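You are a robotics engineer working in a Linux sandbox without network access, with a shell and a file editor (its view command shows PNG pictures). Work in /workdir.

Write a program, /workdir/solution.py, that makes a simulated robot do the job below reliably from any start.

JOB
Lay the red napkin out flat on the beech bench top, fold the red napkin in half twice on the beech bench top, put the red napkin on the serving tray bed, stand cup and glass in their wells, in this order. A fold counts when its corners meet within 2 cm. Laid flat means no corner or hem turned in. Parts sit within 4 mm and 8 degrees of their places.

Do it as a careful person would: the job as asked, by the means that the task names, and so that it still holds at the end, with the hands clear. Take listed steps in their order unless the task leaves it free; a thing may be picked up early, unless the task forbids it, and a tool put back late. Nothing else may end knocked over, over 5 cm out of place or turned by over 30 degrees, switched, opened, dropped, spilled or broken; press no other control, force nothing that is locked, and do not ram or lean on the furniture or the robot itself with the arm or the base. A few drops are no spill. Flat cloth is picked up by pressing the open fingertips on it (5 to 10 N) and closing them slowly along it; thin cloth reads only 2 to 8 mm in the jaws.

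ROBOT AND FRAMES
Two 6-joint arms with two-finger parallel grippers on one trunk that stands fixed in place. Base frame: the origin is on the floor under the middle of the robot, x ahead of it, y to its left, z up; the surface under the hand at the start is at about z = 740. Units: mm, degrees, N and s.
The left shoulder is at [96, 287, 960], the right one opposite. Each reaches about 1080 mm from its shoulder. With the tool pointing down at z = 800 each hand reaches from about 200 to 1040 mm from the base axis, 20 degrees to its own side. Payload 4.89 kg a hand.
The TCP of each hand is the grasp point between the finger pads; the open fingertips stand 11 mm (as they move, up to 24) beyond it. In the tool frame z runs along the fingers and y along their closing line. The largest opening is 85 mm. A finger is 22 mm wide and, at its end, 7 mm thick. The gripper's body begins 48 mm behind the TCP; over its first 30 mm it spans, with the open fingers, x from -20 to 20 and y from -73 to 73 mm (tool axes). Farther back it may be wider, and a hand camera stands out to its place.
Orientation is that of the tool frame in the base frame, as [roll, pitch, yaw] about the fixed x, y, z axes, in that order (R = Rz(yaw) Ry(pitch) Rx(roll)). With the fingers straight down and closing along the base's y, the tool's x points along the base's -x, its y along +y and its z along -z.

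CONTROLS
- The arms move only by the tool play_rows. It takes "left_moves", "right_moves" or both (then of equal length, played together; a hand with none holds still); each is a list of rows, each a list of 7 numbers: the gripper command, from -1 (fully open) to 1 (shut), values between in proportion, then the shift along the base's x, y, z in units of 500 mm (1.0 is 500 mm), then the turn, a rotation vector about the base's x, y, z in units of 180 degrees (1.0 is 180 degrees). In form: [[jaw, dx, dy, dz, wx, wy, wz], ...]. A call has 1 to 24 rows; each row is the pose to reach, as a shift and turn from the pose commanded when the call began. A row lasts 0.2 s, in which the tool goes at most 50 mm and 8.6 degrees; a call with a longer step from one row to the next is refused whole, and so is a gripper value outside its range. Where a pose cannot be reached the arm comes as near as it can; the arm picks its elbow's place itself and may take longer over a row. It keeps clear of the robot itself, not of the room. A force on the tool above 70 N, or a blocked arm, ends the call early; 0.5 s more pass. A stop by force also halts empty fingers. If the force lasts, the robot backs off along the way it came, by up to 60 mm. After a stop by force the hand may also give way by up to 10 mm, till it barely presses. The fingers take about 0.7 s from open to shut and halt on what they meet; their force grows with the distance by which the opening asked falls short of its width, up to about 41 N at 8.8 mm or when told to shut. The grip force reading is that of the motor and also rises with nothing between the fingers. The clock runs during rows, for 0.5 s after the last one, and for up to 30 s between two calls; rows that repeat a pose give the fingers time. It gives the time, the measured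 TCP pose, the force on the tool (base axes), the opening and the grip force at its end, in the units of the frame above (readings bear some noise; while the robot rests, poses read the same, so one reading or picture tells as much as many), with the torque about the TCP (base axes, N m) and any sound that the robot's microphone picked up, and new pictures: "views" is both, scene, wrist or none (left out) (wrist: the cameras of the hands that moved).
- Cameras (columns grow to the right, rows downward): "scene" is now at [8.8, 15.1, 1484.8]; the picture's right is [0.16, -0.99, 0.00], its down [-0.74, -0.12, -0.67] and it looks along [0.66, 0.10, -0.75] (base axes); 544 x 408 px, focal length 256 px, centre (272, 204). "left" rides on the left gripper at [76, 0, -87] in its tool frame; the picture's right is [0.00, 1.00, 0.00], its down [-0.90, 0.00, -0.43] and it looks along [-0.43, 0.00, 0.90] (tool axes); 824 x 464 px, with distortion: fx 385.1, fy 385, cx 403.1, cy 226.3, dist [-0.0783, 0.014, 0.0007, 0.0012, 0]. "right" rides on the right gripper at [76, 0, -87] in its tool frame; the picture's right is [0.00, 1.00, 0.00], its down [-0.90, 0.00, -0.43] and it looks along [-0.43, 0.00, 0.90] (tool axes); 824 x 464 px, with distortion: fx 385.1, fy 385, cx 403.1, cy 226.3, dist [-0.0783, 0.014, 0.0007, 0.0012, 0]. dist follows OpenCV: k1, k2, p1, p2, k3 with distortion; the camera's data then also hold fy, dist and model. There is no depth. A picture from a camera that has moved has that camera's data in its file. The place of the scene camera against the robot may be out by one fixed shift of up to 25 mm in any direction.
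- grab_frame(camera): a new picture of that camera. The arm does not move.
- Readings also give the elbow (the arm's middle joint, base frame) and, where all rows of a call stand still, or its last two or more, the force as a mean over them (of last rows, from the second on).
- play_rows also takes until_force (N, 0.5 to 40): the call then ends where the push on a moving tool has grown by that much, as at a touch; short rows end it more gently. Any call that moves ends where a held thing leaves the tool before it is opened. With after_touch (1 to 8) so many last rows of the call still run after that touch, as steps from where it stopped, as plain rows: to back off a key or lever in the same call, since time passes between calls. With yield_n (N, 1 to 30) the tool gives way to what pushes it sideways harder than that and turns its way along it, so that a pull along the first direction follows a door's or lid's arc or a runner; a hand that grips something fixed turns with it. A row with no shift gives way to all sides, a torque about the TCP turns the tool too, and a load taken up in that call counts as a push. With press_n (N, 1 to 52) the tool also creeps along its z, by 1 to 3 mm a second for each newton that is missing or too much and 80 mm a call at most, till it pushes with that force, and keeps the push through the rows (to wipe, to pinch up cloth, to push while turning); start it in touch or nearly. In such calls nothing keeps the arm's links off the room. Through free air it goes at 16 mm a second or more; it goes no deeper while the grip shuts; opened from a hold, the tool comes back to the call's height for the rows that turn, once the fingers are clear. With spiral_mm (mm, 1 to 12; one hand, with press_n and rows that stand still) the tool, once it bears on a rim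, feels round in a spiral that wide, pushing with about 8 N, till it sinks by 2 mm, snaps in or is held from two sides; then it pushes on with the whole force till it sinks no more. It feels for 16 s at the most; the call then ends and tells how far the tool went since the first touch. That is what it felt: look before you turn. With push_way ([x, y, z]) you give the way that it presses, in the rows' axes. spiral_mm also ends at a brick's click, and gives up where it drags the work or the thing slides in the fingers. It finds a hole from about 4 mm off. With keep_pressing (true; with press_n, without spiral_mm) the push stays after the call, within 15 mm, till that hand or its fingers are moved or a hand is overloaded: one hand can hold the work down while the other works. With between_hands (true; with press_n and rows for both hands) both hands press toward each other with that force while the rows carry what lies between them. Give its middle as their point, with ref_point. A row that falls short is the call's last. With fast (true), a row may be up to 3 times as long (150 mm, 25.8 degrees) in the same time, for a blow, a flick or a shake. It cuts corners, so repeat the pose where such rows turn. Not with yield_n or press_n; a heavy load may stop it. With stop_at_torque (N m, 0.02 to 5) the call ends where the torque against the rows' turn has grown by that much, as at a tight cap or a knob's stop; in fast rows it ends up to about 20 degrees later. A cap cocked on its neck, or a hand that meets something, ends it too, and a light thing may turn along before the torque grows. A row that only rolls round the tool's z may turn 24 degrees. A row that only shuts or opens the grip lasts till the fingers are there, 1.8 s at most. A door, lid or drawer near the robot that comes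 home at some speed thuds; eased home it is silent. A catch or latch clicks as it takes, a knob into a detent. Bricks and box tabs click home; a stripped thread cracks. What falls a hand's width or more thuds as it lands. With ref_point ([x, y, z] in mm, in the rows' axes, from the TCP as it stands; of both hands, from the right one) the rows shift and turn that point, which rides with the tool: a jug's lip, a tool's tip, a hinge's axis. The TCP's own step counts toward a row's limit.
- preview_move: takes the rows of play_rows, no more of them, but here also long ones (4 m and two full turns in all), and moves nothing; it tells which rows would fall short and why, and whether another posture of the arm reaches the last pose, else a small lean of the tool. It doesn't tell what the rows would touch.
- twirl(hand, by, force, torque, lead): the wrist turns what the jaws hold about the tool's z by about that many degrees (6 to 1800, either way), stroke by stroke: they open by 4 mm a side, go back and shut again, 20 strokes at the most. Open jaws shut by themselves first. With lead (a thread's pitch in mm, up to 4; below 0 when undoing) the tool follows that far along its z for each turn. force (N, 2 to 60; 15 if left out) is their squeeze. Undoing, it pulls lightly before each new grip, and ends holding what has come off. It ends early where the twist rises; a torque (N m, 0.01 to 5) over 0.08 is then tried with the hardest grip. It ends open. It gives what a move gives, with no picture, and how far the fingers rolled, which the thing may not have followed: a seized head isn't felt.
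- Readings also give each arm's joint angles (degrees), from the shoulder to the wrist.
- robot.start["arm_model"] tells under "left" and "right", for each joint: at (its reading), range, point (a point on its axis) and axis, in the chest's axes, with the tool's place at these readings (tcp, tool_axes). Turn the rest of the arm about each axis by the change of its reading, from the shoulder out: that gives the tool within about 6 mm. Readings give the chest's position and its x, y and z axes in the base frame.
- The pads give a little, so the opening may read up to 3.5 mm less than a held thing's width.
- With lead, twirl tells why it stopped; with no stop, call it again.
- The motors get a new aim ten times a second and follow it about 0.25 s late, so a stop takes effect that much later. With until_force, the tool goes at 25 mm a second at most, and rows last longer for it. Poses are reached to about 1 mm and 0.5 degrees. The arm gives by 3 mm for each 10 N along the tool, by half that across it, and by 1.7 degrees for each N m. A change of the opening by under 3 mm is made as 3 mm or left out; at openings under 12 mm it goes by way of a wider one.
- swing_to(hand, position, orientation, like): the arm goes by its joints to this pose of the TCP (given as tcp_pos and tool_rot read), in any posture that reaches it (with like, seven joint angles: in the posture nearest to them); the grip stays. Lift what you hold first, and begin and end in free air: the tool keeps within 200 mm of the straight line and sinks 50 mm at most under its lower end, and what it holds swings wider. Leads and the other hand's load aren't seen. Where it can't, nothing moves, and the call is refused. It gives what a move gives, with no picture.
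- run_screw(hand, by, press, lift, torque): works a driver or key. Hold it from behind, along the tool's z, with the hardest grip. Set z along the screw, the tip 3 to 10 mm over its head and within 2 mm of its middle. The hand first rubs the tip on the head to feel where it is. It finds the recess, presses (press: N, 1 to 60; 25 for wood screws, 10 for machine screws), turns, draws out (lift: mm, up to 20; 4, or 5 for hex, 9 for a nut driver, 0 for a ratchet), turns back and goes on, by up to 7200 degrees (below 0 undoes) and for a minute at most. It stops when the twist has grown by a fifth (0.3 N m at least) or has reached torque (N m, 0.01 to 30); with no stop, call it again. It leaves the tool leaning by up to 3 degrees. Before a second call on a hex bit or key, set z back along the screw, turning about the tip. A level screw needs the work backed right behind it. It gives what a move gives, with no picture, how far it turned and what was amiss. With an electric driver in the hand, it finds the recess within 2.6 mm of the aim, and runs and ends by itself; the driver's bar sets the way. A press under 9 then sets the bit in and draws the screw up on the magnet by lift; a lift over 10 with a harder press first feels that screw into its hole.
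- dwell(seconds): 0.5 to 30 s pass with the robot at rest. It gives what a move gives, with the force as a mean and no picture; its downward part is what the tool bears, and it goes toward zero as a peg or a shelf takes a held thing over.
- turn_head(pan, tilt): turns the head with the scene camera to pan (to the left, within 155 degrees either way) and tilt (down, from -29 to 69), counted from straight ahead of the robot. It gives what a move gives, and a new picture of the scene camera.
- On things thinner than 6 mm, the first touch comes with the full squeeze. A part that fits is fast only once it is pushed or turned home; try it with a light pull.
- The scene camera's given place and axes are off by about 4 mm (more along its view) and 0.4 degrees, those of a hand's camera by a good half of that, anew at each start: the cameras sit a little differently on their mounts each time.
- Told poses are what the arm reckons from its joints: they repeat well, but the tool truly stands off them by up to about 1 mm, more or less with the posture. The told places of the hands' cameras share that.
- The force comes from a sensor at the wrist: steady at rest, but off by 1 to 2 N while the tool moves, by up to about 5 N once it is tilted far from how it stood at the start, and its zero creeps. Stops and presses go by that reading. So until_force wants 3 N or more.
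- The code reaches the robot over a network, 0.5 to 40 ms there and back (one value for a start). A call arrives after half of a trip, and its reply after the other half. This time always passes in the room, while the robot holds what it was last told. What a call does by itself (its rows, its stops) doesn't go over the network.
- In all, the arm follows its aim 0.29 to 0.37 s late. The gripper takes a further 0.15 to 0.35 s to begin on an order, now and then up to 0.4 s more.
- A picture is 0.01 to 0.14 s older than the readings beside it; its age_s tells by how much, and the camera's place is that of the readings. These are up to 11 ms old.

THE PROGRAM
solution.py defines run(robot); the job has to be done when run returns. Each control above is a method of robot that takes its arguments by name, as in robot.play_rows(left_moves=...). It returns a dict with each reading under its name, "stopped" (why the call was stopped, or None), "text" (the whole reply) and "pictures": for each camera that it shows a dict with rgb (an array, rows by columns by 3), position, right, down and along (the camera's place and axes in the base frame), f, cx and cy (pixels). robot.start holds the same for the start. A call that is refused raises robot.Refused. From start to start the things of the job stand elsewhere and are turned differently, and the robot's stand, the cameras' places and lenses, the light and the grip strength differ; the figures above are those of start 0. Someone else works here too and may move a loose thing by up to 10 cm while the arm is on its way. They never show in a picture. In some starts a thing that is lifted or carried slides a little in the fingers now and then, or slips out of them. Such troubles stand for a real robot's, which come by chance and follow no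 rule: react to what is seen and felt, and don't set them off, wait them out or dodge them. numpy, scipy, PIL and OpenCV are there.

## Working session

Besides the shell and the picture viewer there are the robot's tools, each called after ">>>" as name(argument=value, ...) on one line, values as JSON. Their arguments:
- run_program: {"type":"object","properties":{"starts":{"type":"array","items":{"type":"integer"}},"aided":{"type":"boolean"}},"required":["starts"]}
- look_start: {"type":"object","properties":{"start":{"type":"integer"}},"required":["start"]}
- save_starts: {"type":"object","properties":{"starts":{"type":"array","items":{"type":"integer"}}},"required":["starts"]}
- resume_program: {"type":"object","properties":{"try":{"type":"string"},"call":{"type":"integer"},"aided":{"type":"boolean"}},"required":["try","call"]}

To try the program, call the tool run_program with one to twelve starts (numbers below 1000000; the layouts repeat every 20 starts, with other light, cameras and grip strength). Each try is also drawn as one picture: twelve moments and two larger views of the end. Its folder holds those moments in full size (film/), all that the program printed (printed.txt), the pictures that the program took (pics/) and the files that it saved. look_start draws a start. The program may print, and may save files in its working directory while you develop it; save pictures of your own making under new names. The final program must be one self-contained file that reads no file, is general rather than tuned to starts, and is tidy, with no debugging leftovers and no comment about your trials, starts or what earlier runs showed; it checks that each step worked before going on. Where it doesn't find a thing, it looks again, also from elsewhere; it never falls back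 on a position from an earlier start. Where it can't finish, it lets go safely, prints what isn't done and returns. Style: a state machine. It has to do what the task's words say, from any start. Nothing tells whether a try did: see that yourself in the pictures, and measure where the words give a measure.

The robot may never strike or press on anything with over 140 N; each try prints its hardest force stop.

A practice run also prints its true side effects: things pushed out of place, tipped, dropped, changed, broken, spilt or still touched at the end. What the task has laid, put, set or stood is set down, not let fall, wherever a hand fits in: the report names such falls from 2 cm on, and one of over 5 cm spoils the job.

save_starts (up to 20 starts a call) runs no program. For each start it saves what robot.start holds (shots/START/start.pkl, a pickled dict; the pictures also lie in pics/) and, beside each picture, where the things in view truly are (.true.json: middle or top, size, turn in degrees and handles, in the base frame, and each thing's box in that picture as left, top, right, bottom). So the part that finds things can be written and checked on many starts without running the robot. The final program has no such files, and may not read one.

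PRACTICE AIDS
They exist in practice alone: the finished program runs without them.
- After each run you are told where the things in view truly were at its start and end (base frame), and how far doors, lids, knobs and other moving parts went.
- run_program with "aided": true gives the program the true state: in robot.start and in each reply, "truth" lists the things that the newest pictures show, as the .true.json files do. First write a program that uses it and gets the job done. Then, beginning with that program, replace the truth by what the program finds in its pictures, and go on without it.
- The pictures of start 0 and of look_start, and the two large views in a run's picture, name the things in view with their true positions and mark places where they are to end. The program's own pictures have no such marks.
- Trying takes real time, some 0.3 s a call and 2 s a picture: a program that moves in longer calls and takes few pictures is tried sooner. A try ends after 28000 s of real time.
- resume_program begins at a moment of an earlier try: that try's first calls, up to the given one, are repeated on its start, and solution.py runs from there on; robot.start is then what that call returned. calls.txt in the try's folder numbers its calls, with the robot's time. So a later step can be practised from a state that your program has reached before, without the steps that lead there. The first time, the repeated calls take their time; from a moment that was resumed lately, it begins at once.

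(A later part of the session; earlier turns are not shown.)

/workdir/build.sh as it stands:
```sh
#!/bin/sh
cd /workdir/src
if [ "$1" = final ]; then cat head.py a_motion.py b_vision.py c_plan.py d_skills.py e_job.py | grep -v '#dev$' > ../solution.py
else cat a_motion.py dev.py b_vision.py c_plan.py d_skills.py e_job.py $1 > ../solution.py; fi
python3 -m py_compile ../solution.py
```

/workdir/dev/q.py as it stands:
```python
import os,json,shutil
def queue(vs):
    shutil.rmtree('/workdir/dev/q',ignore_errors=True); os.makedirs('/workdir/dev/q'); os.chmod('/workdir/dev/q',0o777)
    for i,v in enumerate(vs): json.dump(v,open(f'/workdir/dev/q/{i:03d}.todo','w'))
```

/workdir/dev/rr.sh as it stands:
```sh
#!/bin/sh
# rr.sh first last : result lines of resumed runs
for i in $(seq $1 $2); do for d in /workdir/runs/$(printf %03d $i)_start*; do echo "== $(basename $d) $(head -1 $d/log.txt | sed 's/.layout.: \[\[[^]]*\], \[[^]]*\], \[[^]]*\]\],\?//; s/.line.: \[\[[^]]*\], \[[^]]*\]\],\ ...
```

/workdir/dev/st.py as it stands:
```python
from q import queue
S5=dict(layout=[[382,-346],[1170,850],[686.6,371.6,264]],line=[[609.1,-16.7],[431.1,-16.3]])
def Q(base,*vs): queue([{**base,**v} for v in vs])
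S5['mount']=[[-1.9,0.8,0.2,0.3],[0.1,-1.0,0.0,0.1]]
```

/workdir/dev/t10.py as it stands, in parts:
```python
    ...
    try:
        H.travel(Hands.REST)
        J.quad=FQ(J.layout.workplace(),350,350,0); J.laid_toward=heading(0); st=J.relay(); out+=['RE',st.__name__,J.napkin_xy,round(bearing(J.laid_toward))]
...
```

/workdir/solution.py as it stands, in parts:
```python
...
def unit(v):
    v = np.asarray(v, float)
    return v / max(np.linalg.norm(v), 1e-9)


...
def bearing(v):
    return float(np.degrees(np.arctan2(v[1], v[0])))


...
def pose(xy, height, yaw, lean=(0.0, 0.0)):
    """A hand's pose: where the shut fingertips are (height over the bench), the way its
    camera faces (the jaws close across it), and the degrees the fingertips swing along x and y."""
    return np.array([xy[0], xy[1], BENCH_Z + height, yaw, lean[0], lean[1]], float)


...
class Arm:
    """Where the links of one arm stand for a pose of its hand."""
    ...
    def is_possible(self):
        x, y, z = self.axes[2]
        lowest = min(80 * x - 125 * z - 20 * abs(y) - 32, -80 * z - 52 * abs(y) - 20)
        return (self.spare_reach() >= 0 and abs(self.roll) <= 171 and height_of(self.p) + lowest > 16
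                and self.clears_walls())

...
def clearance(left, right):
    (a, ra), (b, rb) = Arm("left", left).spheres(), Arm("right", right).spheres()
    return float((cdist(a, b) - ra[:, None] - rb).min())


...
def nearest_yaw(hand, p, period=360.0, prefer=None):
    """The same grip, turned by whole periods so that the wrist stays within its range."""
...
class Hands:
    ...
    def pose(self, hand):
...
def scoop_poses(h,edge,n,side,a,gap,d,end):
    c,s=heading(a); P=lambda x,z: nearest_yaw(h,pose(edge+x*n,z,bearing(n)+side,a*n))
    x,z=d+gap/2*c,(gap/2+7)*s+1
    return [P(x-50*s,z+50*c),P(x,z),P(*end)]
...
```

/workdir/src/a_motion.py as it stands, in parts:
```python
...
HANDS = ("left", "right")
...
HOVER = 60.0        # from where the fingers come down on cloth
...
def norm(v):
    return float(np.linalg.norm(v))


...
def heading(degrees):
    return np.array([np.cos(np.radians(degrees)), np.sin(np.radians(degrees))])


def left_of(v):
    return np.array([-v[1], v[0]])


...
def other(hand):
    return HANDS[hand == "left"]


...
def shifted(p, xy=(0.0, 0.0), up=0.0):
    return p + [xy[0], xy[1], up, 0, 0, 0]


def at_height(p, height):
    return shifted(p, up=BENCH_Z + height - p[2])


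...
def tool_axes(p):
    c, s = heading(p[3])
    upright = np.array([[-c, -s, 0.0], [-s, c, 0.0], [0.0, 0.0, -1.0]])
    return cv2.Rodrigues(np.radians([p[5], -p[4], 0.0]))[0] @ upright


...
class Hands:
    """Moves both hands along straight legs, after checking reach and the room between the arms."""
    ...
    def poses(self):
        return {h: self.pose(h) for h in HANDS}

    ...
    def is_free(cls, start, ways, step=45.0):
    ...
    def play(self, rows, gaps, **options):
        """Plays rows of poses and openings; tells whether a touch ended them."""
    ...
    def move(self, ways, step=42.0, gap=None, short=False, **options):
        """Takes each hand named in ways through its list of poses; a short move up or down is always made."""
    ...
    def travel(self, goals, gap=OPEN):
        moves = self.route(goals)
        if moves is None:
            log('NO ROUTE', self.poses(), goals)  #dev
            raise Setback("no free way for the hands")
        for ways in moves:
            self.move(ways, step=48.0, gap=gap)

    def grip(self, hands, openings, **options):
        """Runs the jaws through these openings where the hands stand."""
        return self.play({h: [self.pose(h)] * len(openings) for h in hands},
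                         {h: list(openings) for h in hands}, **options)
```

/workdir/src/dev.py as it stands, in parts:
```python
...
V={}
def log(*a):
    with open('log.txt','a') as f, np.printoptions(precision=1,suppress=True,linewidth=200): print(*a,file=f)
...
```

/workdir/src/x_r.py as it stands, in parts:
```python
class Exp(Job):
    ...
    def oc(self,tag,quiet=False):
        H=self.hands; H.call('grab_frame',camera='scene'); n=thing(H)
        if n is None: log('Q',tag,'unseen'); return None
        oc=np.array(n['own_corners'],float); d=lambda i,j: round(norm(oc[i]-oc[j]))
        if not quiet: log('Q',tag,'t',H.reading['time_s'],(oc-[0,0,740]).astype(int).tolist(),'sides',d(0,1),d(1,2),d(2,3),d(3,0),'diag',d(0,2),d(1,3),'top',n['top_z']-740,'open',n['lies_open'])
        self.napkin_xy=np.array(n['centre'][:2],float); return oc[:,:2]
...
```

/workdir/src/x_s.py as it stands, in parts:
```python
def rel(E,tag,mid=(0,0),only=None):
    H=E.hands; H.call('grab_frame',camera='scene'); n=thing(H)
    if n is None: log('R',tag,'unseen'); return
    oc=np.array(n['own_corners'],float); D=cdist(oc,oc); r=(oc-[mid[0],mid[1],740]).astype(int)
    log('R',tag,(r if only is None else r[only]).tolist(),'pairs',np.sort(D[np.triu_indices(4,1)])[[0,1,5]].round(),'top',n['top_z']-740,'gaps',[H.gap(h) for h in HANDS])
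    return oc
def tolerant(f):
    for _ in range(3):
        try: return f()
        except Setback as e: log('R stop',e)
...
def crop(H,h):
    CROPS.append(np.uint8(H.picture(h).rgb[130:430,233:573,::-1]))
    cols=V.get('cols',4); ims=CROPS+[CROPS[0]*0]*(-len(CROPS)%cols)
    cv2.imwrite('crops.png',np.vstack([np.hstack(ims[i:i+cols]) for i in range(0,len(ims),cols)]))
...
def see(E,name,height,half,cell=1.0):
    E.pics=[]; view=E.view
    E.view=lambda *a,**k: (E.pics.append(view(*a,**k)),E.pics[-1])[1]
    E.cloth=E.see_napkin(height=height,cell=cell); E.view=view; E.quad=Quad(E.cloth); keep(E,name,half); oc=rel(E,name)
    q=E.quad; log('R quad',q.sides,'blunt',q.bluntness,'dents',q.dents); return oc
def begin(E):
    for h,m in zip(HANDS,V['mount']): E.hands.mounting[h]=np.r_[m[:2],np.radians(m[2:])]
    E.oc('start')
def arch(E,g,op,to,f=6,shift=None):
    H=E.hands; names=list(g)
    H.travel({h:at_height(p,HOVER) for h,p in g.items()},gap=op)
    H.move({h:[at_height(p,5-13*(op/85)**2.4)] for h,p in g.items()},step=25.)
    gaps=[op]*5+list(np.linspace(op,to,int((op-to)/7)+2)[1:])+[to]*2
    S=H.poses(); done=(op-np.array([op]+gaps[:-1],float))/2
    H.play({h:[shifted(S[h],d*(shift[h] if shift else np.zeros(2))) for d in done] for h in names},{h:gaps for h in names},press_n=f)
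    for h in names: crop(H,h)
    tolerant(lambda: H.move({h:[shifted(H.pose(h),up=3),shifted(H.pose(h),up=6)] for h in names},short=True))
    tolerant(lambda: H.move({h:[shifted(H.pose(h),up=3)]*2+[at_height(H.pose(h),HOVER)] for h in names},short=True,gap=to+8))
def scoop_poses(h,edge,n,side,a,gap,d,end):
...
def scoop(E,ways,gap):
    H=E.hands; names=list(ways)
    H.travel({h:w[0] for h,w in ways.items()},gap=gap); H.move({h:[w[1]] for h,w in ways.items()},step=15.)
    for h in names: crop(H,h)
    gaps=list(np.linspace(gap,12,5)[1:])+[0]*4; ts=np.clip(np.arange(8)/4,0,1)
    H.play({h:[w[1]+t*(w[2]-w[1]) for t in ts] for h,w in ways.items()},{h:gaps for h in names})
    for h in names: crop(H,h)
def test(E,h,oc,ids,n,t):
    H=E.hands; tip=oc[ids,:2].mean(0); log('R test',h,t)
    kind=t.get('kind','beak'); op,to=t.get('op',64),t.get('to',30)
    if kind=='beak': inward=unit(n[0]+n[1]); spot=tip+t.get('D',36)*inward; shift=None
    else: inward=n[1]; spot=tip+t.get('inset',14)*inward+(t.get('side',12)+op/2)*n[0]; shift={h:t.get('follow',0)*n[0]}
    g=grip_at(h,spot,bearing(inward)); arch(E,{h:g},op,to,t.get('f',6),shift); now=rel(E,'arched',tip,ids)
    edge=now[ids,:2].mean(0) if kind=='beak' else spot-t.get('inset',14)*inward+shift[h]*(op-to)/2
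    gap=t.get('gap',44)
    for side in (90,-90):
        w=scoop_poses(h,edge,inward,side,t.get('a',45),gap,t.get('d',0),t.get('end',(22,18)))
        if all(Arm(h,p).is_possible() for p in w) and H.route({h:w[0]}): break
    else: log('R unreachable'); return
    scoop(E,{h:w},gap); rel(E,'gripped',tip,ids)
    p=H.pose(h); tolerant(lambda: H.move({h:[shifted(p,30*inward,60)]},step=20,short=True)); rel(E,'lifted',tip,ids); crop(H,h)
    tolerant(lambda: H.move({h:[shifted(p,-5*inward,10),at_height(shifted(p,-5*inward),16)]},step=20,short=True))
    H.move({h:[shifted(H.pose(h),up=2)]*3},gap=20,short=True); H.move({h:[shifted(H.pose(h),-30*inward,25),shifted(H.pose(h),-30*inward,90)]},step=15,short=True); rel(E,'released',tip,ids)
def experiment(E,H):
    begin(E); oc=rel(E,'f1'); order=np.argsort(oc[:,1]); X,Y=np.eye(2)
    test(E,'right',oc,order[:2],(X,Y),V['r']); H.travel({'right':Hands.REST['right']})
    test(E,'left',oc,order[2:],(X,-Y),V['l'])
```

>>> resume_program(try="072_start5", call=127, aided=true)

```text
start 5: the program ran to its end; ended at 289 s after 18 calls; force stops 0; side effects: none; picture: runs/085_start5/film.png
truly, at the start (base frame, mm): red napkin middle [772.0, -211.0, 748.0], its own corners [[718.0, -84.0, 741.0], [820.0, -265.0, 754.0], [783.0, -164.0, 754.0], [899.0, -204.0, 749.0]], 36% lying open; beech bench top top [780.0, 250.0, 740.0], turned 90.0 degrees; serving tray bed top [693.0, 411.0, 746.0], turned 174.0 degrees; serving tray middle [689.0, 369.0, 747.0], turned 174.0 degrees; orange demitasse cup middle [476.0, -78.0, 767.0], turned -5.0 degrees; small water glass middle [536.0, -266.0, 778.0], turned 125.0 degrees; almond cookie box middle [485.0, -420.0, 759.0], turned -3.0 degrees; sugar cube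 box middle [608.0, -470.0, 755.0], turned -87.0 degrees; shipping label middle [725.0, -475.0, 815.0], turned -90.0 degrees; ground coffee pack middle [485.0, -515.0, 760.0], turned 2.0 degrees
truly, at the end (base frame, mm): red napkin middle [519.0, -22.0, 742.0], its own corners [[437.0, 162.0, 741.0], [437.0, 153.0, 742.0], [433.0, -196.0, 742.0], [434.0, -192.0, 742.0]], 51% lying open; serving tray middle [689.0, 369.0, 747.0], turned 174.0 degrees; orange demitasse cup middle [433.0, 457.0, 767.0], turned 34.0 degrees; small water glass middle [441.0, 614.0, 778.0], turned -174.0 degrees; ground coffee pack middle [485.0, -515.0, 760.0], turned 2.0 degrees; almond cookie box middle [485.0, -420.0, 759.0], turned -3.0 degrees; sugar cube box middle [608.0, -470.0, 755.0], turned -87.0 degrees; brown carton left bottom flap middle [468.0, -665.0, 748.0], turned to 0.0 degrees (shut 90.0, open 0.0); shipping label middle [725.0, -475.0, 815.0], turned -90.0 degrees; brown carton left wall middle [550.0, -665.0, 748.0], turned to 2.0 degrees (shut 90.0, open 0.0); brown carton front bottom flap middle [464.0, -695.0, 742.0], turned to 0.0 degrees (shut 90.0, open 0.0); brown carton middle [550.0, -695.0, 742.0], turned -90.0 degrees; brown carton left top flap middle [632.0, -665.0, 748.0], turned to 0.0 degrees (shut 90.0, open 0.0); label feeder middle [755.0, -475.0, 777.0], turned -90.0 degrees
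truly, parts that move: brown carton left wall turns from 90 (shut) to 0 (open) degrees: 2 at the start, 2 to 2 on the way, 2 at the end; brown carton left top flap turns from 90 (shut) to 0 (open) degrees: 0 at the start, 0 to 0 on the way, 0 at the end; brown carton left bottom flap turns from 90 (shut) to 0 (open) degrees: 0 at the start, 0 to 0 on the way, 0 at the end; brown carton front bottom flap turns from 90 (shut) to 0 (open) degrees: 0 at the start, 0 to 0 on the way, 0 at the end
```

>>> resume_program(try="072_start5", call=127, aided=true)

```text
start 5: the program ran to its end; ended at 329 s after 45 calls; force stops 0; side effects: none; picture: runs/086_start5/film.png
truly, at the start (base frame, mm): red napkin middle [772.0, -211.0, 748.0], its own corners [[718.0, -84.0, 741.0], [820.0, -265.0, 754.0], [783.0, -164.0, 754.0], [899.0, -204.0, 749.0]], 36% lying open; beech bench top top [780.0, 250.0, 740.0], turned 90.0 degrees; serving tray bed top [693.0, 411.0, 746.0], turned 174.0 degrees; serving tray middle [689.0, 369.0, 747.0], turned 174.0 degrees; orange demitasse cup middle [476.0, -78.0, 767.0], turned -5.0 degrees; small water glass middle [536.0, -266.0, 778.0], turned 125.0 degrees; almond cookie box middle [485.0, -420.0, 759.0], turned -3.0 degrees; sugar cube box middle [608.0, -470.0, 755.0], turned -87.0 degrees; shipping label middle [725.0, -475.0, 815.0], turned -90.0 degrees; ground coffee pack middle [485.0, -515.0, 760.0], turned 2.0 degrees
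truly, at the end (base frame, mm): red napkin middle [518.0, -21.0, 742.0], its own corners [[444.0, 164.0, 742.0], [443.0, 158.0, 742.0], [427.0, -194.0, 742.0], [428.0, -185.0, 741.0]], 51% lying open; beech bench top top [780.0, 250.0, 740.0], turned 90.0 degrees; serving tray middle [689.0, 369.0, 747.0], turned 174.0 degrees; orange demitasse cup middle [433.0, 457.0, 767.0], turned 34.0 degrees; small water glass middle [441.0, 614.0, 778.0], turned -174.0 degrees; ground coffee pack middle [485.0, -515.0, 760.0], turned 2.0 degrees; almond cookie box middle [485.0, -420.0, 759.0], turned -3.0 degrees; sugar cube box middle [608.0, -470.0, 755.0], turned -87.0 degrees; brown carton left bottom flap middle [468.0, -665.0, 748.0], turned to 0.0 degrees (shut 90.0, open 0.0); shipping label middle [725.0, -475.0, 815.0], turned -90.0 degrees; brown carton left wall middle [550.0, -665.0, 748.0], turned to 2.0 degrees (shut 90.0, open 0.0); brown carton front bottom flap middle [464.0, -695.0, 742.0], turned to 0.0 degrees (shut 90.0, open 0.0); brown carton middle [550.0, -695.0, 742.0], turned -90.0 degrees; brown carton left top flap middle [632.0, -665.0, 748.0], turned to 0.0 degrees (shut 90.0, open 0.0); label feeder middle [755.0, -475.0, 777.0], turned -90.0 degrees
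truly, parts that move: brown carton left wall turns from 90 (shut) to 0 (open) degrees: 2 at the start, 2 to 2 on the way, 2 at the end; brown carton left top flap turns from 90 (shut) to 0 (open) degrees: 0 at the start, 0 to 0 on the way, 0 at the end; brown carton left bottom flap turns from 90 (shut) to 0 (open) degrees: 0 at the start, 0 to 0 on the way, 0 at the end; brown carton front bottom flap turns from 90 (shut) to 0 (open) degrees: 0 at the start, 0 to 0 on the way, 0 at the end
```

```bash
cd /workdir; dev/rr.sh 85 86
```

```text
== 085_start5 {  'mount': [[-1.9, 0.8, 0.2, 0.3], [0.1, -1.0, 0.0, 0.1]], 'r': {}, 'l': {}}
R f1 [[439, 165, 1], [438, 157, 3], [439, -197, 1], [438, -189, 1]] pairs [  8.   8. 362.] top 16.0 gaps [30.0, 85.2]
R test right {}
R stop stopped: stopped in row 2 (right hand): the held thing left the tool; the commanded pose is now the measured one
R arched [[-2, -6, 14], [0, -2, 6]] pairs [  9.   9. 352.] top 20.0 gaps [30.0, 38.4]
R unreachable
R test left {}
R arched [[-1, -8, 2], [-1, 1, 1]] pairs [  4.   9. 358.] top 16.0 gaps [38.1, 84.9]
R unreachable
== 086_start5 {  'mount': [[-1.9, 0.8, 0.2, 0.3], [0.1, -1.0, 0.0, 0.1]], 'r': {'kind': 'edge'}, 'l': {'kind': 'edge', 'op': 56, 'to': 26, 'follow': 1, 'side': 8}}
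R f1 [[439, 165, 1], [438, 157, 3], [439, -197, 1], [438, -189, 1]] pairs [  8.   8. 362.] top 16.0 gaps [30.0, 85.2]
R test right {'kind': 'edge'}
R arched [[-8, -2, 1], [-8, 8, 1]] pairs [  9.  10. 360.] top 16.0 gaps [30.0, 37.5]
R gripped [[-3, 4, 12], [-5, 7, 2]] pairs [  9.  11. 354.] top 25.0 gaps [30.0, 1.5]
R lifted [[1, 27, 72], [-8, 7, 1]] pairs [  9.  74. 351.] top 85.0 gaps [30.0, 1.5]
R released [[-10, -2, 2], [-10, 8, 1]] pairs [  9.  10. 360.] top 16.0 gaps [30.0, 19.5]
R test left {'kind': 'edge', 'op': 56, 'to': 26, 'follow': 1, 'side': 8}
R arched [[9, -4, 1], [10, 5, 1]] pairs [  9.   9. 361.] top 16.0 gaps [33.6, 84.9]
R gripped [[12, -9, 7], [10, -2, 11]] pairs [  8.   9. 354.] top 20.0 gaps [0.0, 84.9]
R lifted [[5, -4, 2], [6, 3, 2]] pairs [  7.   9. 358.] top 16.0 gaps [0.0, 84.9]
R released [[4, -3, 2], [5, 3, 2]] pairs [  6.   9. 358.] top 16.0 gaps [20.1, 84.9]
```

```bash
cd /workdir; python3 -c "
import cv2,numpy as np
cv2.imwrite('dev/m.png',np.vstack([cv2.imread('runs/%s_start5/crops.png'%r) for r in ('085','086')]))"
```

```text
(no output)
```

View /workdir/dev/m.png

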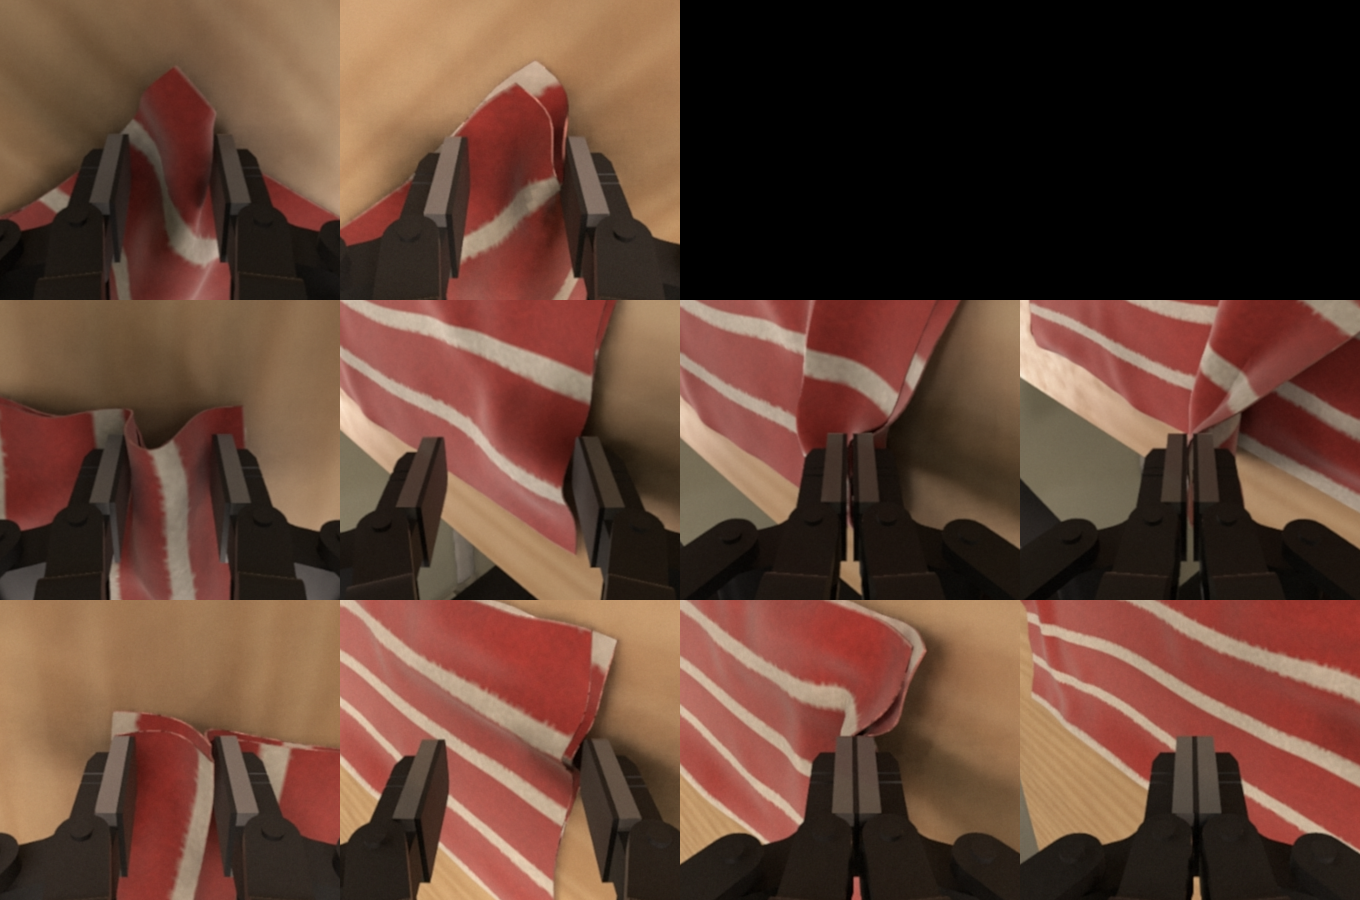

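```bash
cd /workdir; PYTHONPATH=dev python3 - <<'EOF'
s=open('src/x_s.py').read()
s=s.replace("""    for side in (90,-90):
        w=scoop_poses""","""    for h,side in itertools.product((h,other(h)),(90,-90)):
        w=scoop_poses""")
s=s.replace("    scoop(E,{h:w},gap); rel","    H.travel({other(h):Hands.REST[other(h)]}); scoop(E,{h:w},gap); rel")
s=s.replace("H.travel({'right':Hands.REST['right']})","H.travel(Hands.REST)")
s=s.replace("short=True,gap=to+8))","short=True,gap=to+V.get('loose',10)))")
open('src/x_s.py','w').write(s)
EOF
./build.sh "x_r.py x_s.py"; cd dev; python3 -c "
from st import *
Q({**S5,'cols':4}, dict(r=dict(to=12,op=56),l=dict(to=12,D=42,op=64)), dict(r=dict(kind='edge',to=12,op=64,side=14),l=dict(kind='edge',op=72,to=12,follow=1,side=35)))"
```

```text
(no output)
```

>>> resume_program(try="072_start5", call=127, aided=true)

```text
start 5: the program ran to its end; ended at 336 s after 47 calls; force stops 0; side effects: none; picture: runs/087_start5/film.png
truly, at the start (base frame, mm): red napkin middle [772.0, -211.0, 748.0], its own corners [[718.0, -84.0, 741.0], [820.0, -265.0, 754.0], [783.0, -164.0, 754.0], [899.0, -204.0, 749.0]], 36% lying open; beech bench top top [780.0, 250.0, 740.0], turned 90.0 degrees; serving tray bed top [693.0, 411.0, 746.0], turned 174.0 degrees; serving tray middle [689.0, 369.0, 747.0], turned 174.0 degrees; orange demitasse cup middle [476.0, -78.0, 767.0], turned -5.0 degrees; small water glass middle [536.0, -266.0, 778.0], turned 125.0 degrees; almond cookie box middle [485.0, -420.0, 759.0], turned -3.0 degrees; sugar cube box middle [608.0, -470.0, 755.0], turned -87.0 degrees; shipping label middle [725.0, -475.0, 815.0], turned -90.0 degrees; ground coffee pack middle [485.0, -515.0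, 760.0], turned 2.0 degrees
truly, at the end (base frame, mm): red napkin middle [520.0, -20.0, 743.0], its own corners [[447.0, 161.0, 750.0], [446.0, 155.0, 748.0], [430.0, -192.0, 741.0], [430.0, -186.0, 741.0]], 50% lying open; serving tray bed top [693.0, 411.0, 746.0], turned 174.0 degrees; serving tray middle [689.0, 369.0, 747.0], turned 174.0 degrees; small water glass middle [441.0, 614.0, 778.0], turned -174.0 degrees
truly, parts that move: brown carton left wall turns from 90 (shut) to 0 (open) degrees: 2 at the start, 2 to 2 on the way, 2 at the end; brown carton left top flap turns from 90 (shut) to 0 (open) degrees: 0 at the start, 0 to 0 on the way, 0 at the end
```

>>> resume_program(try="072_start5", call=127, aided=true)

```text
start 5: the program ran to its end; ended at 340 s after 47 calls; force stops 0; side effects: none; picture: runs/088_start5/film.png
truly, at the start (base frame, mm): red napkin middle [772.0, -211.0, 748.0], its own corners [[718.0, -84.0, 741.0], [820.0, -265.0, 754.0], [783.0, -164.0, 754.0], [899.0, -204.0, 749.0]], 36% lying open; beech bench top top [780.0, 250.0, 740.0], turned 90.0 degrees; serving tray bed top [693.0, 411.0, 746.0], turned 174.0 degrees; serving tray middle [689.0, 369.0, 747.0], turned 174.0 degrees; orange demitasse cup middle [476.0, -78.0, 767.0], turned -5.0 degrees; small water glass middle [536.0, -266.0, 778.0], turned 125.0 degrees; almond cookie box middle [485.0, -420.0, 759.0], turned -3.0 degrees; sugar cube box middle [608.0, -470.0, 755.0], turned -87.0 degrees; shipping label middle [725.0, -475.0, 815.0], turned -90.0 degrees; ground coffee pack middle [485.0, -515.0, 760.0], turned 2.0 degrees
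truly, at the end (base frame, mm): red napkin middle [525.0, -19.0, 743.0], its own corners [[477.0, 169.0, 743.0], [528.0, 134.0, 742.0], [422.0, -184.0, 741.0], [425.0, -176.0, 741.0]], 49% lying open; beech bench top top [780.0, 250.0, 740.0], turned 90.0 degrees; serving tray bed top [693.0, 411.0, 746.0], turned 174.0 degrees; serving tray middle [689.0, 369.0, 747.0], turned 174.0 degrees; orange demitasse cup middle [433.0, 457.0, 767.0], turned 34.0 degrees; ground coffee pack middle [485.0, -515.0, 760.0], turned 2.0 degrees; almond cookie box middle [485.0, -420.0, 759.0], turned -3.0 degrees; sugar cube box middle [608.0, -470.0, 755.0], turned -87.0 degrees; brown carton left bottom flap middle [468.0, -665.0, 748.0], turned to 0.0 degrees (shut 90.0, open 0.0); shipping label middle [725.0, -475.0, 815.0], turned -90.0 degrees; brown carton left wall middle [550.0, -665.0, 748.0], turned to 2.0 degrees (shut 90.0, open 0.0); brown carton front bottom flap middle [464.0, -695.0, 742.0], turned to 0.0 degrees (shut 90.0, open 0.0); brown carton middle [550.0, -695.0, 742.0], turned -90.0 degrees; brown carton left top flap middle [632.0, -665.0, 748.0], turned to 0.0 degrees (shut 90.0, open 0.0); label feeder middle [755.0, -475.0, 777.0], turned -90.0 degrees
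truly, parts that move: brown carton left wall turns from 90 (shut) to 0 (open) degrees: 2 at the start, 2 to 2 on the way, 2 at the end; brown carton left top flap turns from 90 (shut) to 0 (open) degrees: 0 at the start, 0 to 0 on the way, 0 at the end; brown carton left bottom flap turns from 90 (shut) to 0 (open) degrees: 0 at the start, 0 to 0 on the way, 0 at the end; brown carton front bottom flap turns from 90 (shut) to 0 (open) degrees: 0 at the start, 0 to 0 on the way, 0 at the end
```

```bash
cd /workdir; dev/rr.sh 87 88; cat > dev/cs.py <<'EOF'
import cv2,numpy as np,sys,glob
ims=[cv2.imread(glob.glob('/workdir/runs/%03d_start*/crops.png'%int(r))[0]) for r in sys.argv[1:]]
im=np.vstack(ims); cv2.imwrite('/workdir/dev/m.png',cv2.resize(im,None,fx=0.8,fy=0.8,interpolation=cv2.INTER_AREA))
EOF
python3 dev/cs.py 87 88
```

```text
== 087_start5 {  'mount': [[-1.9, 0.8, 0.2, 0.3], [0.1, -1.0, 0.0, 0.1]], 'cols': 4, 'r': {'to': 12, 'op': 56}, 'l': {'to': 12, 'D': 42, 'op': 64}}
R f1 [[439, 165, 1], [438, 157, 3], [439, -197, 1], [438, -189, 1]] pairs [  8.   8. 362.] top 16.0 gaps [30.0, 85.2]
R test right {'to': 12, 'op': 56}
R arched [[-1, -6, 17], [-3, 1, 1]] pairs [  8.  18. 349.] top 23.0 gaps [30.0, 21.9]
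R gripped [[9, 2, 29], [-3, -1, 2]] pairs [  8.  30. 344.] top 29.0 gaps [1.5, 85.2]
R lifted [[30, 24, 89], [-2, -1, 2]] pairs [  8.  96. 344.] top 89.0 gaps [1.5, 85.2]
R released [[0, -9, 11], [-2, -3, 2]] pairs [  8.  11. 352.] top 17.0 gaps [19.5, 85.2]
R test left {'to': 12, 'D': 42, 'op': 64}
R arched [[4, -4, 7], [6, 3, 9]] pairs [  6.   8. 356.] top 19.0 gaps [21.9, 85.2]
R gripped [[19, -17, 17], [25, -14, 16]] pairs [  6.   7. 341.] top 21.0 gaps [85.2, 0.0]
R lifted [[6, -7, 9], [8, -1, 11]] pairs [  6.   7. 353.] top 18.0 gaps [85.2, 0.0]
R released [[7, -6, 8], [8, 0, 10]] pairs [  6.   6. 354.] top 18.0 gaps [85.2, 20.1]
== 088_start5 {  'mount': [[-1.9, 0.8, 0.2, 0.3], [0.1, -1.0, 0.0, 0.1]], 'cols': 4, 'r': {'kind': 'edge', 'to': 12, 'op': 64, 'side': 14}, 'l': {'kind': 'edge', 'op': 72, 'to': 12, 'follow': 1, 'side': 35}
R f1 [[439, 165, 1], [438, 157, 3], [439, -197, 1], [438, -189, 1]] pairs [  8.   8. 362.] top 16.0 gaps [30.0, 85.2]
R test right {'kind': 'edge', 'to': 12, 'op': 64, 'side': 14}
R arched [[2, -7, 2], [0, 3, 1]] pairs [  8.  10. 360.] top 25.0 gaps [30.0, 21.6]
R gripped [[-3, 7, 29], [1, 6, 8]] pairs [  8.  22. 347.] top 29.0 gaps [85.2, 1.5]
R lifted [[-3, 37, 86], [-2, 3, 2]] pairs [  8.  91. 350.] top 88.0 gaps [85.2, 1.5]
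R released [[-7, -7, 1], [-7, 4, 1]] pairs [  8.  11. 360.] top 16.0 gaps [85.2, 19.5]
R test left {'kind': 'edge', 'op': 72, 'to': 12, 'follow': 1, 'side': 35}
R arched [[53, 1, 7], [48, 10, 3]] pairs [  9.  11. 361.] top 30.0 gaps [21.9, 85.2]
R gripped [[51, 1, 4], [45, 9, 3]] pairs [  9.  10. 359.] top 24.0 gaps [1.5, 85.2]
R lifted [[96, -34, 21], [41, 9, 3]] pairs [  9.  72. 359.] top 85.0 gaps [1.5, 85.2]
R released [[89, -27, 2], [38, 8, 3]] pairs [  9.  62. 357.] top 25.0 gaps [19.5, 85.2]
```

View /workdir/dev/m.png

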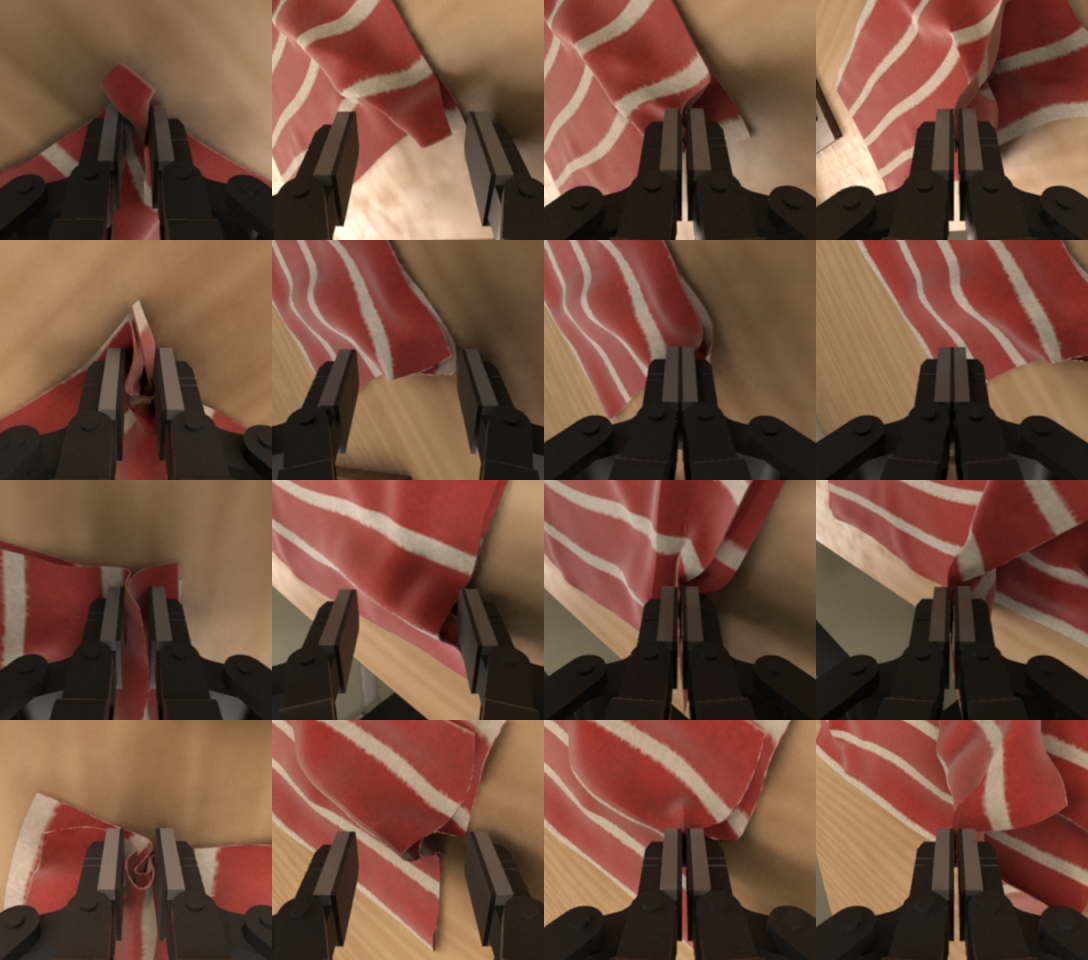

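```bash
cd /workdir; cat > dev/t12.py <<'EOF'
import sys; sys.path.insert(0,'/workdir')
from solution import *
np.set_printoptions(precision=0,suppress=True)
for tip in ([439,161],[500,161],[500,60],[560,100]):
  tip=np.array(tip,float); n=unit([1,-1])
  for D,ll in ((58,0),(58,15),(58,25)):
    L=nearest_yaw('left',pose(tip+D*n,0,bearing(n),-ll*n))
    out=[]
    for m in (n,np.array([1.,0]),np.array([0,-1.])):
      for side in (90,-90):
        w=scoop_poses('right',tip,m,side,45,44,8,(24,20))
        out.append((all(Arm('right',p).is_possible() for p in w),[round(clearance(L,p)) for p in w]))
    print(tip,D,ll,Arm('left',L).is_possible(),out)
EOF
python3 dev/t12.py
```

```text
[439. 161.] 58 0 True [(True, [-79, -47, -46]), (True, [-79, -47, -46]), (True, [-31, -40, -40]), (True, [-31, -40, -40]), (True, [-70, -72, -73]), (True, [-70, -72, -73])]
[439. 161.] 58 15 True [(True, [-51, -33, -31]), (True, [-51, -33, -31]), (True, [-19, -23, -22]), (True, [-19, -23, -22]), (True, [-78, -67, -67]), (True, [-78, -67, -67])]
[439. 161.] 58 25 True [(True, [-3, -10, -9]), (True, [-3, -10, -9]), (True, [5, -5, -4]), (True, [5, -5, -4]), (True, [-83, -67, -66]), (True, [-83, -67, -66])]
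[500. 161.] 58 0 True [(True, [-79, -39, -38]), (True, [-79, -39, -38]), (True, [-31, -40, -40]), (True, [-31, -40, -40]), (False, [-72, -72, -73]), (False, [-72, -72, -73])]
[500. 161.] 58 15 True [(True, [-42, -24, -23]), (True, [-42, -24, -23]), (True, [-19, -23, -22]), (True, [-19, -23, -22]), (False, [-79, -77, -77]), (False, [-79, -77, -77])]
[500. 161.] 58 25 True [(True, [4, -5, -4]), (True, [4, -5, -4]), (True, [5, -5, -4]), (True, [5, -5, -4]), (False, [-87, -70, -69]), (False, [-87, -70, -69])]
[500.  60.] 58 0 True [(True, [-47, -29, -29]), (False, [-47, -29, -29]), (True, [-31, -40, -40]), (True, [-31, -40, -40]), (True, [-62, -71, -71]), (True, [-62, -71, -71])]
[500.  60.] 58 15 True [(True, [-23, -21, -20]), (False, [-23, -21, -20]), (True, [-19, -23, -22]), (True, [-19, -23, -22]), (True, [-59, -75, -75]), (True, [-59, -75, -75])]
[500.  60.] 58 25 True [(True, [17, -5, -4]), (False, [17, -5, -4]), (True, [5, -5, -4]), (True, [5, -5, -4]), (True, [-60, -60, -59]), (True, [-60, -60, -59])]
[560. 100.] 58 0 True [(True, [-54, -29, -29]), (False, [-54, -29, -29]), (True, [-31, -40, -40]), (True, [-31, -40, -40]), (True, [-71, -76, -77]), (True, [-71, -76, -77])]
[560. 100.] 58 15 True [(True, [-21, -21, -20]), (False, [-21, -21, -20]), (True, [-19, -23, -22]), (True, [-19, -23, -22]), (True, [-67, -79, -80]), (True, [-67, -79, -80])]
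[560. 100.] 58 25 True [(True, [17, -5, -4]), (False, [17, -5, -4]), (True, [5, -5, -4]), (True, [5, -5, -4]), (True, [-71, -65, -64]), (True, [-71, -65, -64])]
```

```bash
cd /workdir; sed -n '1,/^def arch/p' src/x_s.py | head -n -1 > src/x_u.py; cat > src/x_t.py <<'EOF'
def ready(E,h,p,op):
    H=E.hands; H.move({h:[at_height(p,5+0.19*norm(p[4:])-13*(op/85)**2.4)]},step=25.,short=True)
def close_on(E,h,op,to,f=6):
    gaps=[op]*5+list(np.linspace(op,max(to,12),int((op-max(to,12))/7)+2)[1:])+[to]*(2 if to else 6); E.hands.grip([h],gaps,press_n=f)
def scoop_poses(h,edge,n,side,a,gap,d,end):
    c,s=heading(a); P=lambda x,z: nearest_yaw(h,pose(edge+x*n,z,bearing(n)+side,a*n))
    x,z=d+gap/2*c,(gap/2+7)*s+1
    return [P(x-90*s,z+90*c),P(x,z),P(*end)]
def take_corner(E,tip,n,ids):
    H=E.hands; op,to,ll=V.get('op',70),V.get('to',30),V.get('ll',30)
    L=nearest_yaw('left',pose(tip+V.get('D',46)*n,0,bearing(n),-ll*n)); gap=V.get('gap',44)
    w=scoop_poses('right',tip,n,90,V.get('a',45),gap,V.get('d',6),V.get('end',(24,20)))
    H.travel({'left':at_height(L,HOVER),'right':Hands.REST['right']},gap=op); ready(E,'left',L,op); close_on(E,'left',op,to,V.get('f',6)); H.holding['left']='napkin'
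    rel(E,'arched',tip,ids)
    H.travel({'right':w[0]},gap=gap); crop(H,'right'); H.move({'right':[w[1]]},step=15.,short=True); crop(H,'right')
    gaps=list(np.linspace(gap,12,5)[1:])+[0]*4; ts=np.clip(np.arange(8)/4,0,1)
    H.play({'right':[w[1]+t*(w[2]-w[1]) for t in ts]},{'right':gaps}); crop(H,'right'); H.holding.update(right='napkin',left=None)
    p=H.pose('left'); back=lambda d: p-np.r_[d*tool_axes(p)[:,2],0,0,0]
    tolerant(lambda: H.move({'left':[back(4)]*2+[back(90)]},gap=to+16,short=True,step=25)); rel(E,'gripped',tip,ids); crop(H,'right')
def fold2(E,oc):
    H=E.hands; order=np.argsort(oc[:,1]); ids=order[2:]; tip,goal=oc[ids,:2].mean(0),oc[order[:2],:2].mean(0)
    u=unit(goal-tip); v=left_of(u); n=unit(u+v); n2=unit(v-u)
    take_corner(E,tip,n,ids)
    a,b=np.array(V['spine'],float); op=V.get('ops',40); us=unit(b-a)
    S=nearest_yaw('left',pose(a+V.get('ends',16)*us-V.get('ins',12)*v,0,bearing(us)))
    H.travel({'left':at_height(S,HOVER)},gap=op); ready(E,'left',S,op); close_on(E,'left',op,0); H.holding['left']='napkin'; crop(H,'left'); rel(E,'both',tip,ids)
    P=H.poses(); b2=V.get('b',35)
    last={'right':pose(goal+V.get('land',20)*n2,V.get('zr',14),P['right'][3]-90,b2*n2),'left':pose(b-V.get('ends',16)*us-V.get('ins',12)*v,V.get('zl',12),P['left'][3]+180)}
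    ways={h:[] for h in HANDS}
    for t,z,r in V.get('arc',[(0.08,35,0.03),(0.25,90,0.25),(0.48,150,0.5),(0.7,110,0.75),(0.92,45,0.97),(1,0,1)]):
        for h in HANDS:
            p=P[h]+r*(last[h]-P[h]); p[:3]=P[h][:3]+t*(last[h][:3]-P[h][:3]); p[2]=max(p[2],740+z); ways[h].append(p)
    log('R free',Hands.is_free(P,ways),[(round(clearance(l,r)),Arm('left',l).is_possible(),Arm('right',r).is_possible()) for l,r in zip(ways['left'],ways['right'])])
    if min(clearance(l,r) for l,r in zip(ways['left'],ways['right']))<5: return
    H.move({h:w[:3] for h,w in ways.items()},step=25,short=True); rel(E,'top',goal); crop(H,'right')
    H.move({h:w[3:5] for h,w in ways.items()},step=25,short=True); rel(E,'near',goal); crop(H,'right')
    H.move({h:w[5:] for h,w in ways.items()},step=12,short=True); rel(E,'down',goal); crop(H,'right'); crop(H,'left')
    R=H.poses(); H.holding={h:None for h in HANDS}
    tolerant(lambda: H.play({'right':[shifted(R['right'],up=z) for z in (1,3,4,4)],'left':[shifted(R['left'],up=4)]*4},{'right':[14]*4,'left':[30]*4}))
    tolerant(lambda: H.move({'right':[shifted(R['right'],-25*n2,8),shifted(R['right'],-45*n2,70)],'left':[shifted(R['left'],up=40),shifted(R['left'],up=90)]},step=12,short=True))
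    rel(E,'off',goal); crop(H,'right'); see(E,'f2',320,150)
def experiment(E,H):
    begin(E); fold2(E,rel(E,'f1'))
EOF
./build.sh "x_r.py x_u.py x_t.py"; grep -h "fold1\|F2 line" runs/072_start5/log.txt; cd dev; python3 -c "
from st import *
Q({**S5,'spine':[[612,160],[612,-190]]}, dict())"
```

```text
fold1 sides [175.9 361.5 178.3 355.6] blunt [1.9 3.2 2.7 4.8] dents [ 9.4  3.   5.8 10.3] corners [[615.0, 151.0], [440.0, 163.0], [440.0, -198.0], [618.0, -205.0]]
F2 line [609.1 -16.7] [431.1 -17.3] 90.42456283392686 89.98967282105839
```

```bash
cd /workdir/dev; echo "S5['spine']=[[615,151],[618,-205]]" >> st.py; python3 -c "
from st import *
Q(S5, dict())"
```

```text
(no output)
```

>>> resume_program(try="072_start5", call=127, aided=true)

```text
start 5: the program ran to its end; ended at 274 s after 6 calls; force stops 0; side effects: et napkin is still touched; picture: runs/089_start5/film.png
truly, at the start (base frame, mm): red napkin middle [772.0, -211.0, 748.0], its own corners [[718.0, -84.0, 741.0], [820.0, -265.0, 754.0], [783.0, -164.0, 754.0], [899.0, -204.0, 749.0]], 36% lying open; beech bench top top [780.0, 250.0, 740.0], turned 90.0 degrees; serving tray bed top [693.0, 411.0, 746.0], turned 174.0 degrees; serving tray middle [689.0, 369.0, 747.0], turned 174.0 degrees; orange demitasse cup middle [476.0, -78.0, 767.0], turned -5.0 degrees; small water glass middle [536.0, -266.0, 778.0], turned 125.0 degrees; almond cookie box middle [485.0, -420.0, 759.0], turned -3.0 degrees; sugar cube box middle [608.0, -470.0, 755.0], turned -87.0 degrees; shipping label middle [725.0, -475.0, 815.0], turned -90.0 degrees; ground coffee pack middle [485.0, -515.0, 760.0], turned 2.0 degrees
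truly, at the end (base frame, mm): red napkin middle [520.0, -9.0, 744.0], its own corners [[450.0, 157.0, 762.0], [440.0, 144.0, 770.0], [430.0, -177.0, 741.0], [429.0, -170.0, 741.0]], 48% lying open; serving tray middle [689.0, 369.0, 747.0], turned 174.0 degrees; small water glass middle [441.0, 614.0, 778.0], turned -174.0 degrees; ground coffee pack middle [485.0, -515.0, 760.0], turned 2.0 degrees; almond cookie box middle [485.0, -420.0, 759.0], turned -3.0 degrees; sugar cube box middle [608.0, -470.0, 755.0], turned -87.0 degrees; brown carton left bottom flap middle [468.0, -665.0, 748.0], turned to 0.0 degrees (shut 90.0, open 0.0); shipping label middle [725.0, -475.0, 815.0], turned -90.0 degrees; brown carton left wall middle [550.0, -665.0, 748.0], turned to 2.0 degrees (shut 90.0, open 0.0); brown carton front bottom flap middle [464.0, -695.0, 742.0], turned to 0.0 degrees (shut 90.0, open 0.0); brown carton middle [550.0, -695.0, 742.0], turned -90.0 degrees; brown carton left top flap middle [632.0, -665.0, 748.0], turned to 0.0 degrees (shut 90.0, open 0.0); label feeder middle [755.0, -475.0, 777.0], turned -90.0 degrees
truly, parts that move: brown carton left wall turns from 90 (shut) to 0 (open) degrees: 2 at the start, 2 to 2 on the way, 2 at the end; brown carton left top flap turns from 90 (shut) to 0 (open) degrees: 0 at the start, 0 to 0 on the way, 0 at the end; brown carton left bottom flap turns from 90 (shut) to 0 (open) degrees: 0 at the start, 0 to 0 on the way, 0 at the end; brown carton front bottom flap turns from 90 (shut) to 0 (open) degrees: 0 at the start, 0 to 0 on the way, 0 at the end
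```

```bash
cd /workdir; dev/rr.sh 89 89; python3 dev/cs.py 89
```

```text
== 089_start5 {  'mount': [[-1.9, 0.8, 0.2, 0.3], [0.1, -1.0, 0.0, 0.1]], 'spine': [[615, 151], [618, -205]]}
R f1 [[439, 165, 1], [438, 157, 3], [439, -197, 1], [438, -189, 1]] pairs [  8.   8. 362.] top 16.0 gaps [30.0, 85.2]
R arched [[1, -17, 30], [11, -4, 22]] pairs [  7.  18. 335.] top 30.0 gaps [29.7, 69.9]
SETBACK no free way for the hands END
Traceback (most recent call last):
  File "/workdir/dev/cs.py", line 2, in <module>
    ims=[cv2.imread(glob.glob('/workdir/runs/%03d_start*/crops.png'%int(r))[0]) for r in sys.argv[1:]]
                    ~~~~~~~~~~~~~~~~~~~~~~~~~~~~~~~~~~~~~~~~~~~~~~~~~~~~~~~^^^
IndexError: list index out of range
```

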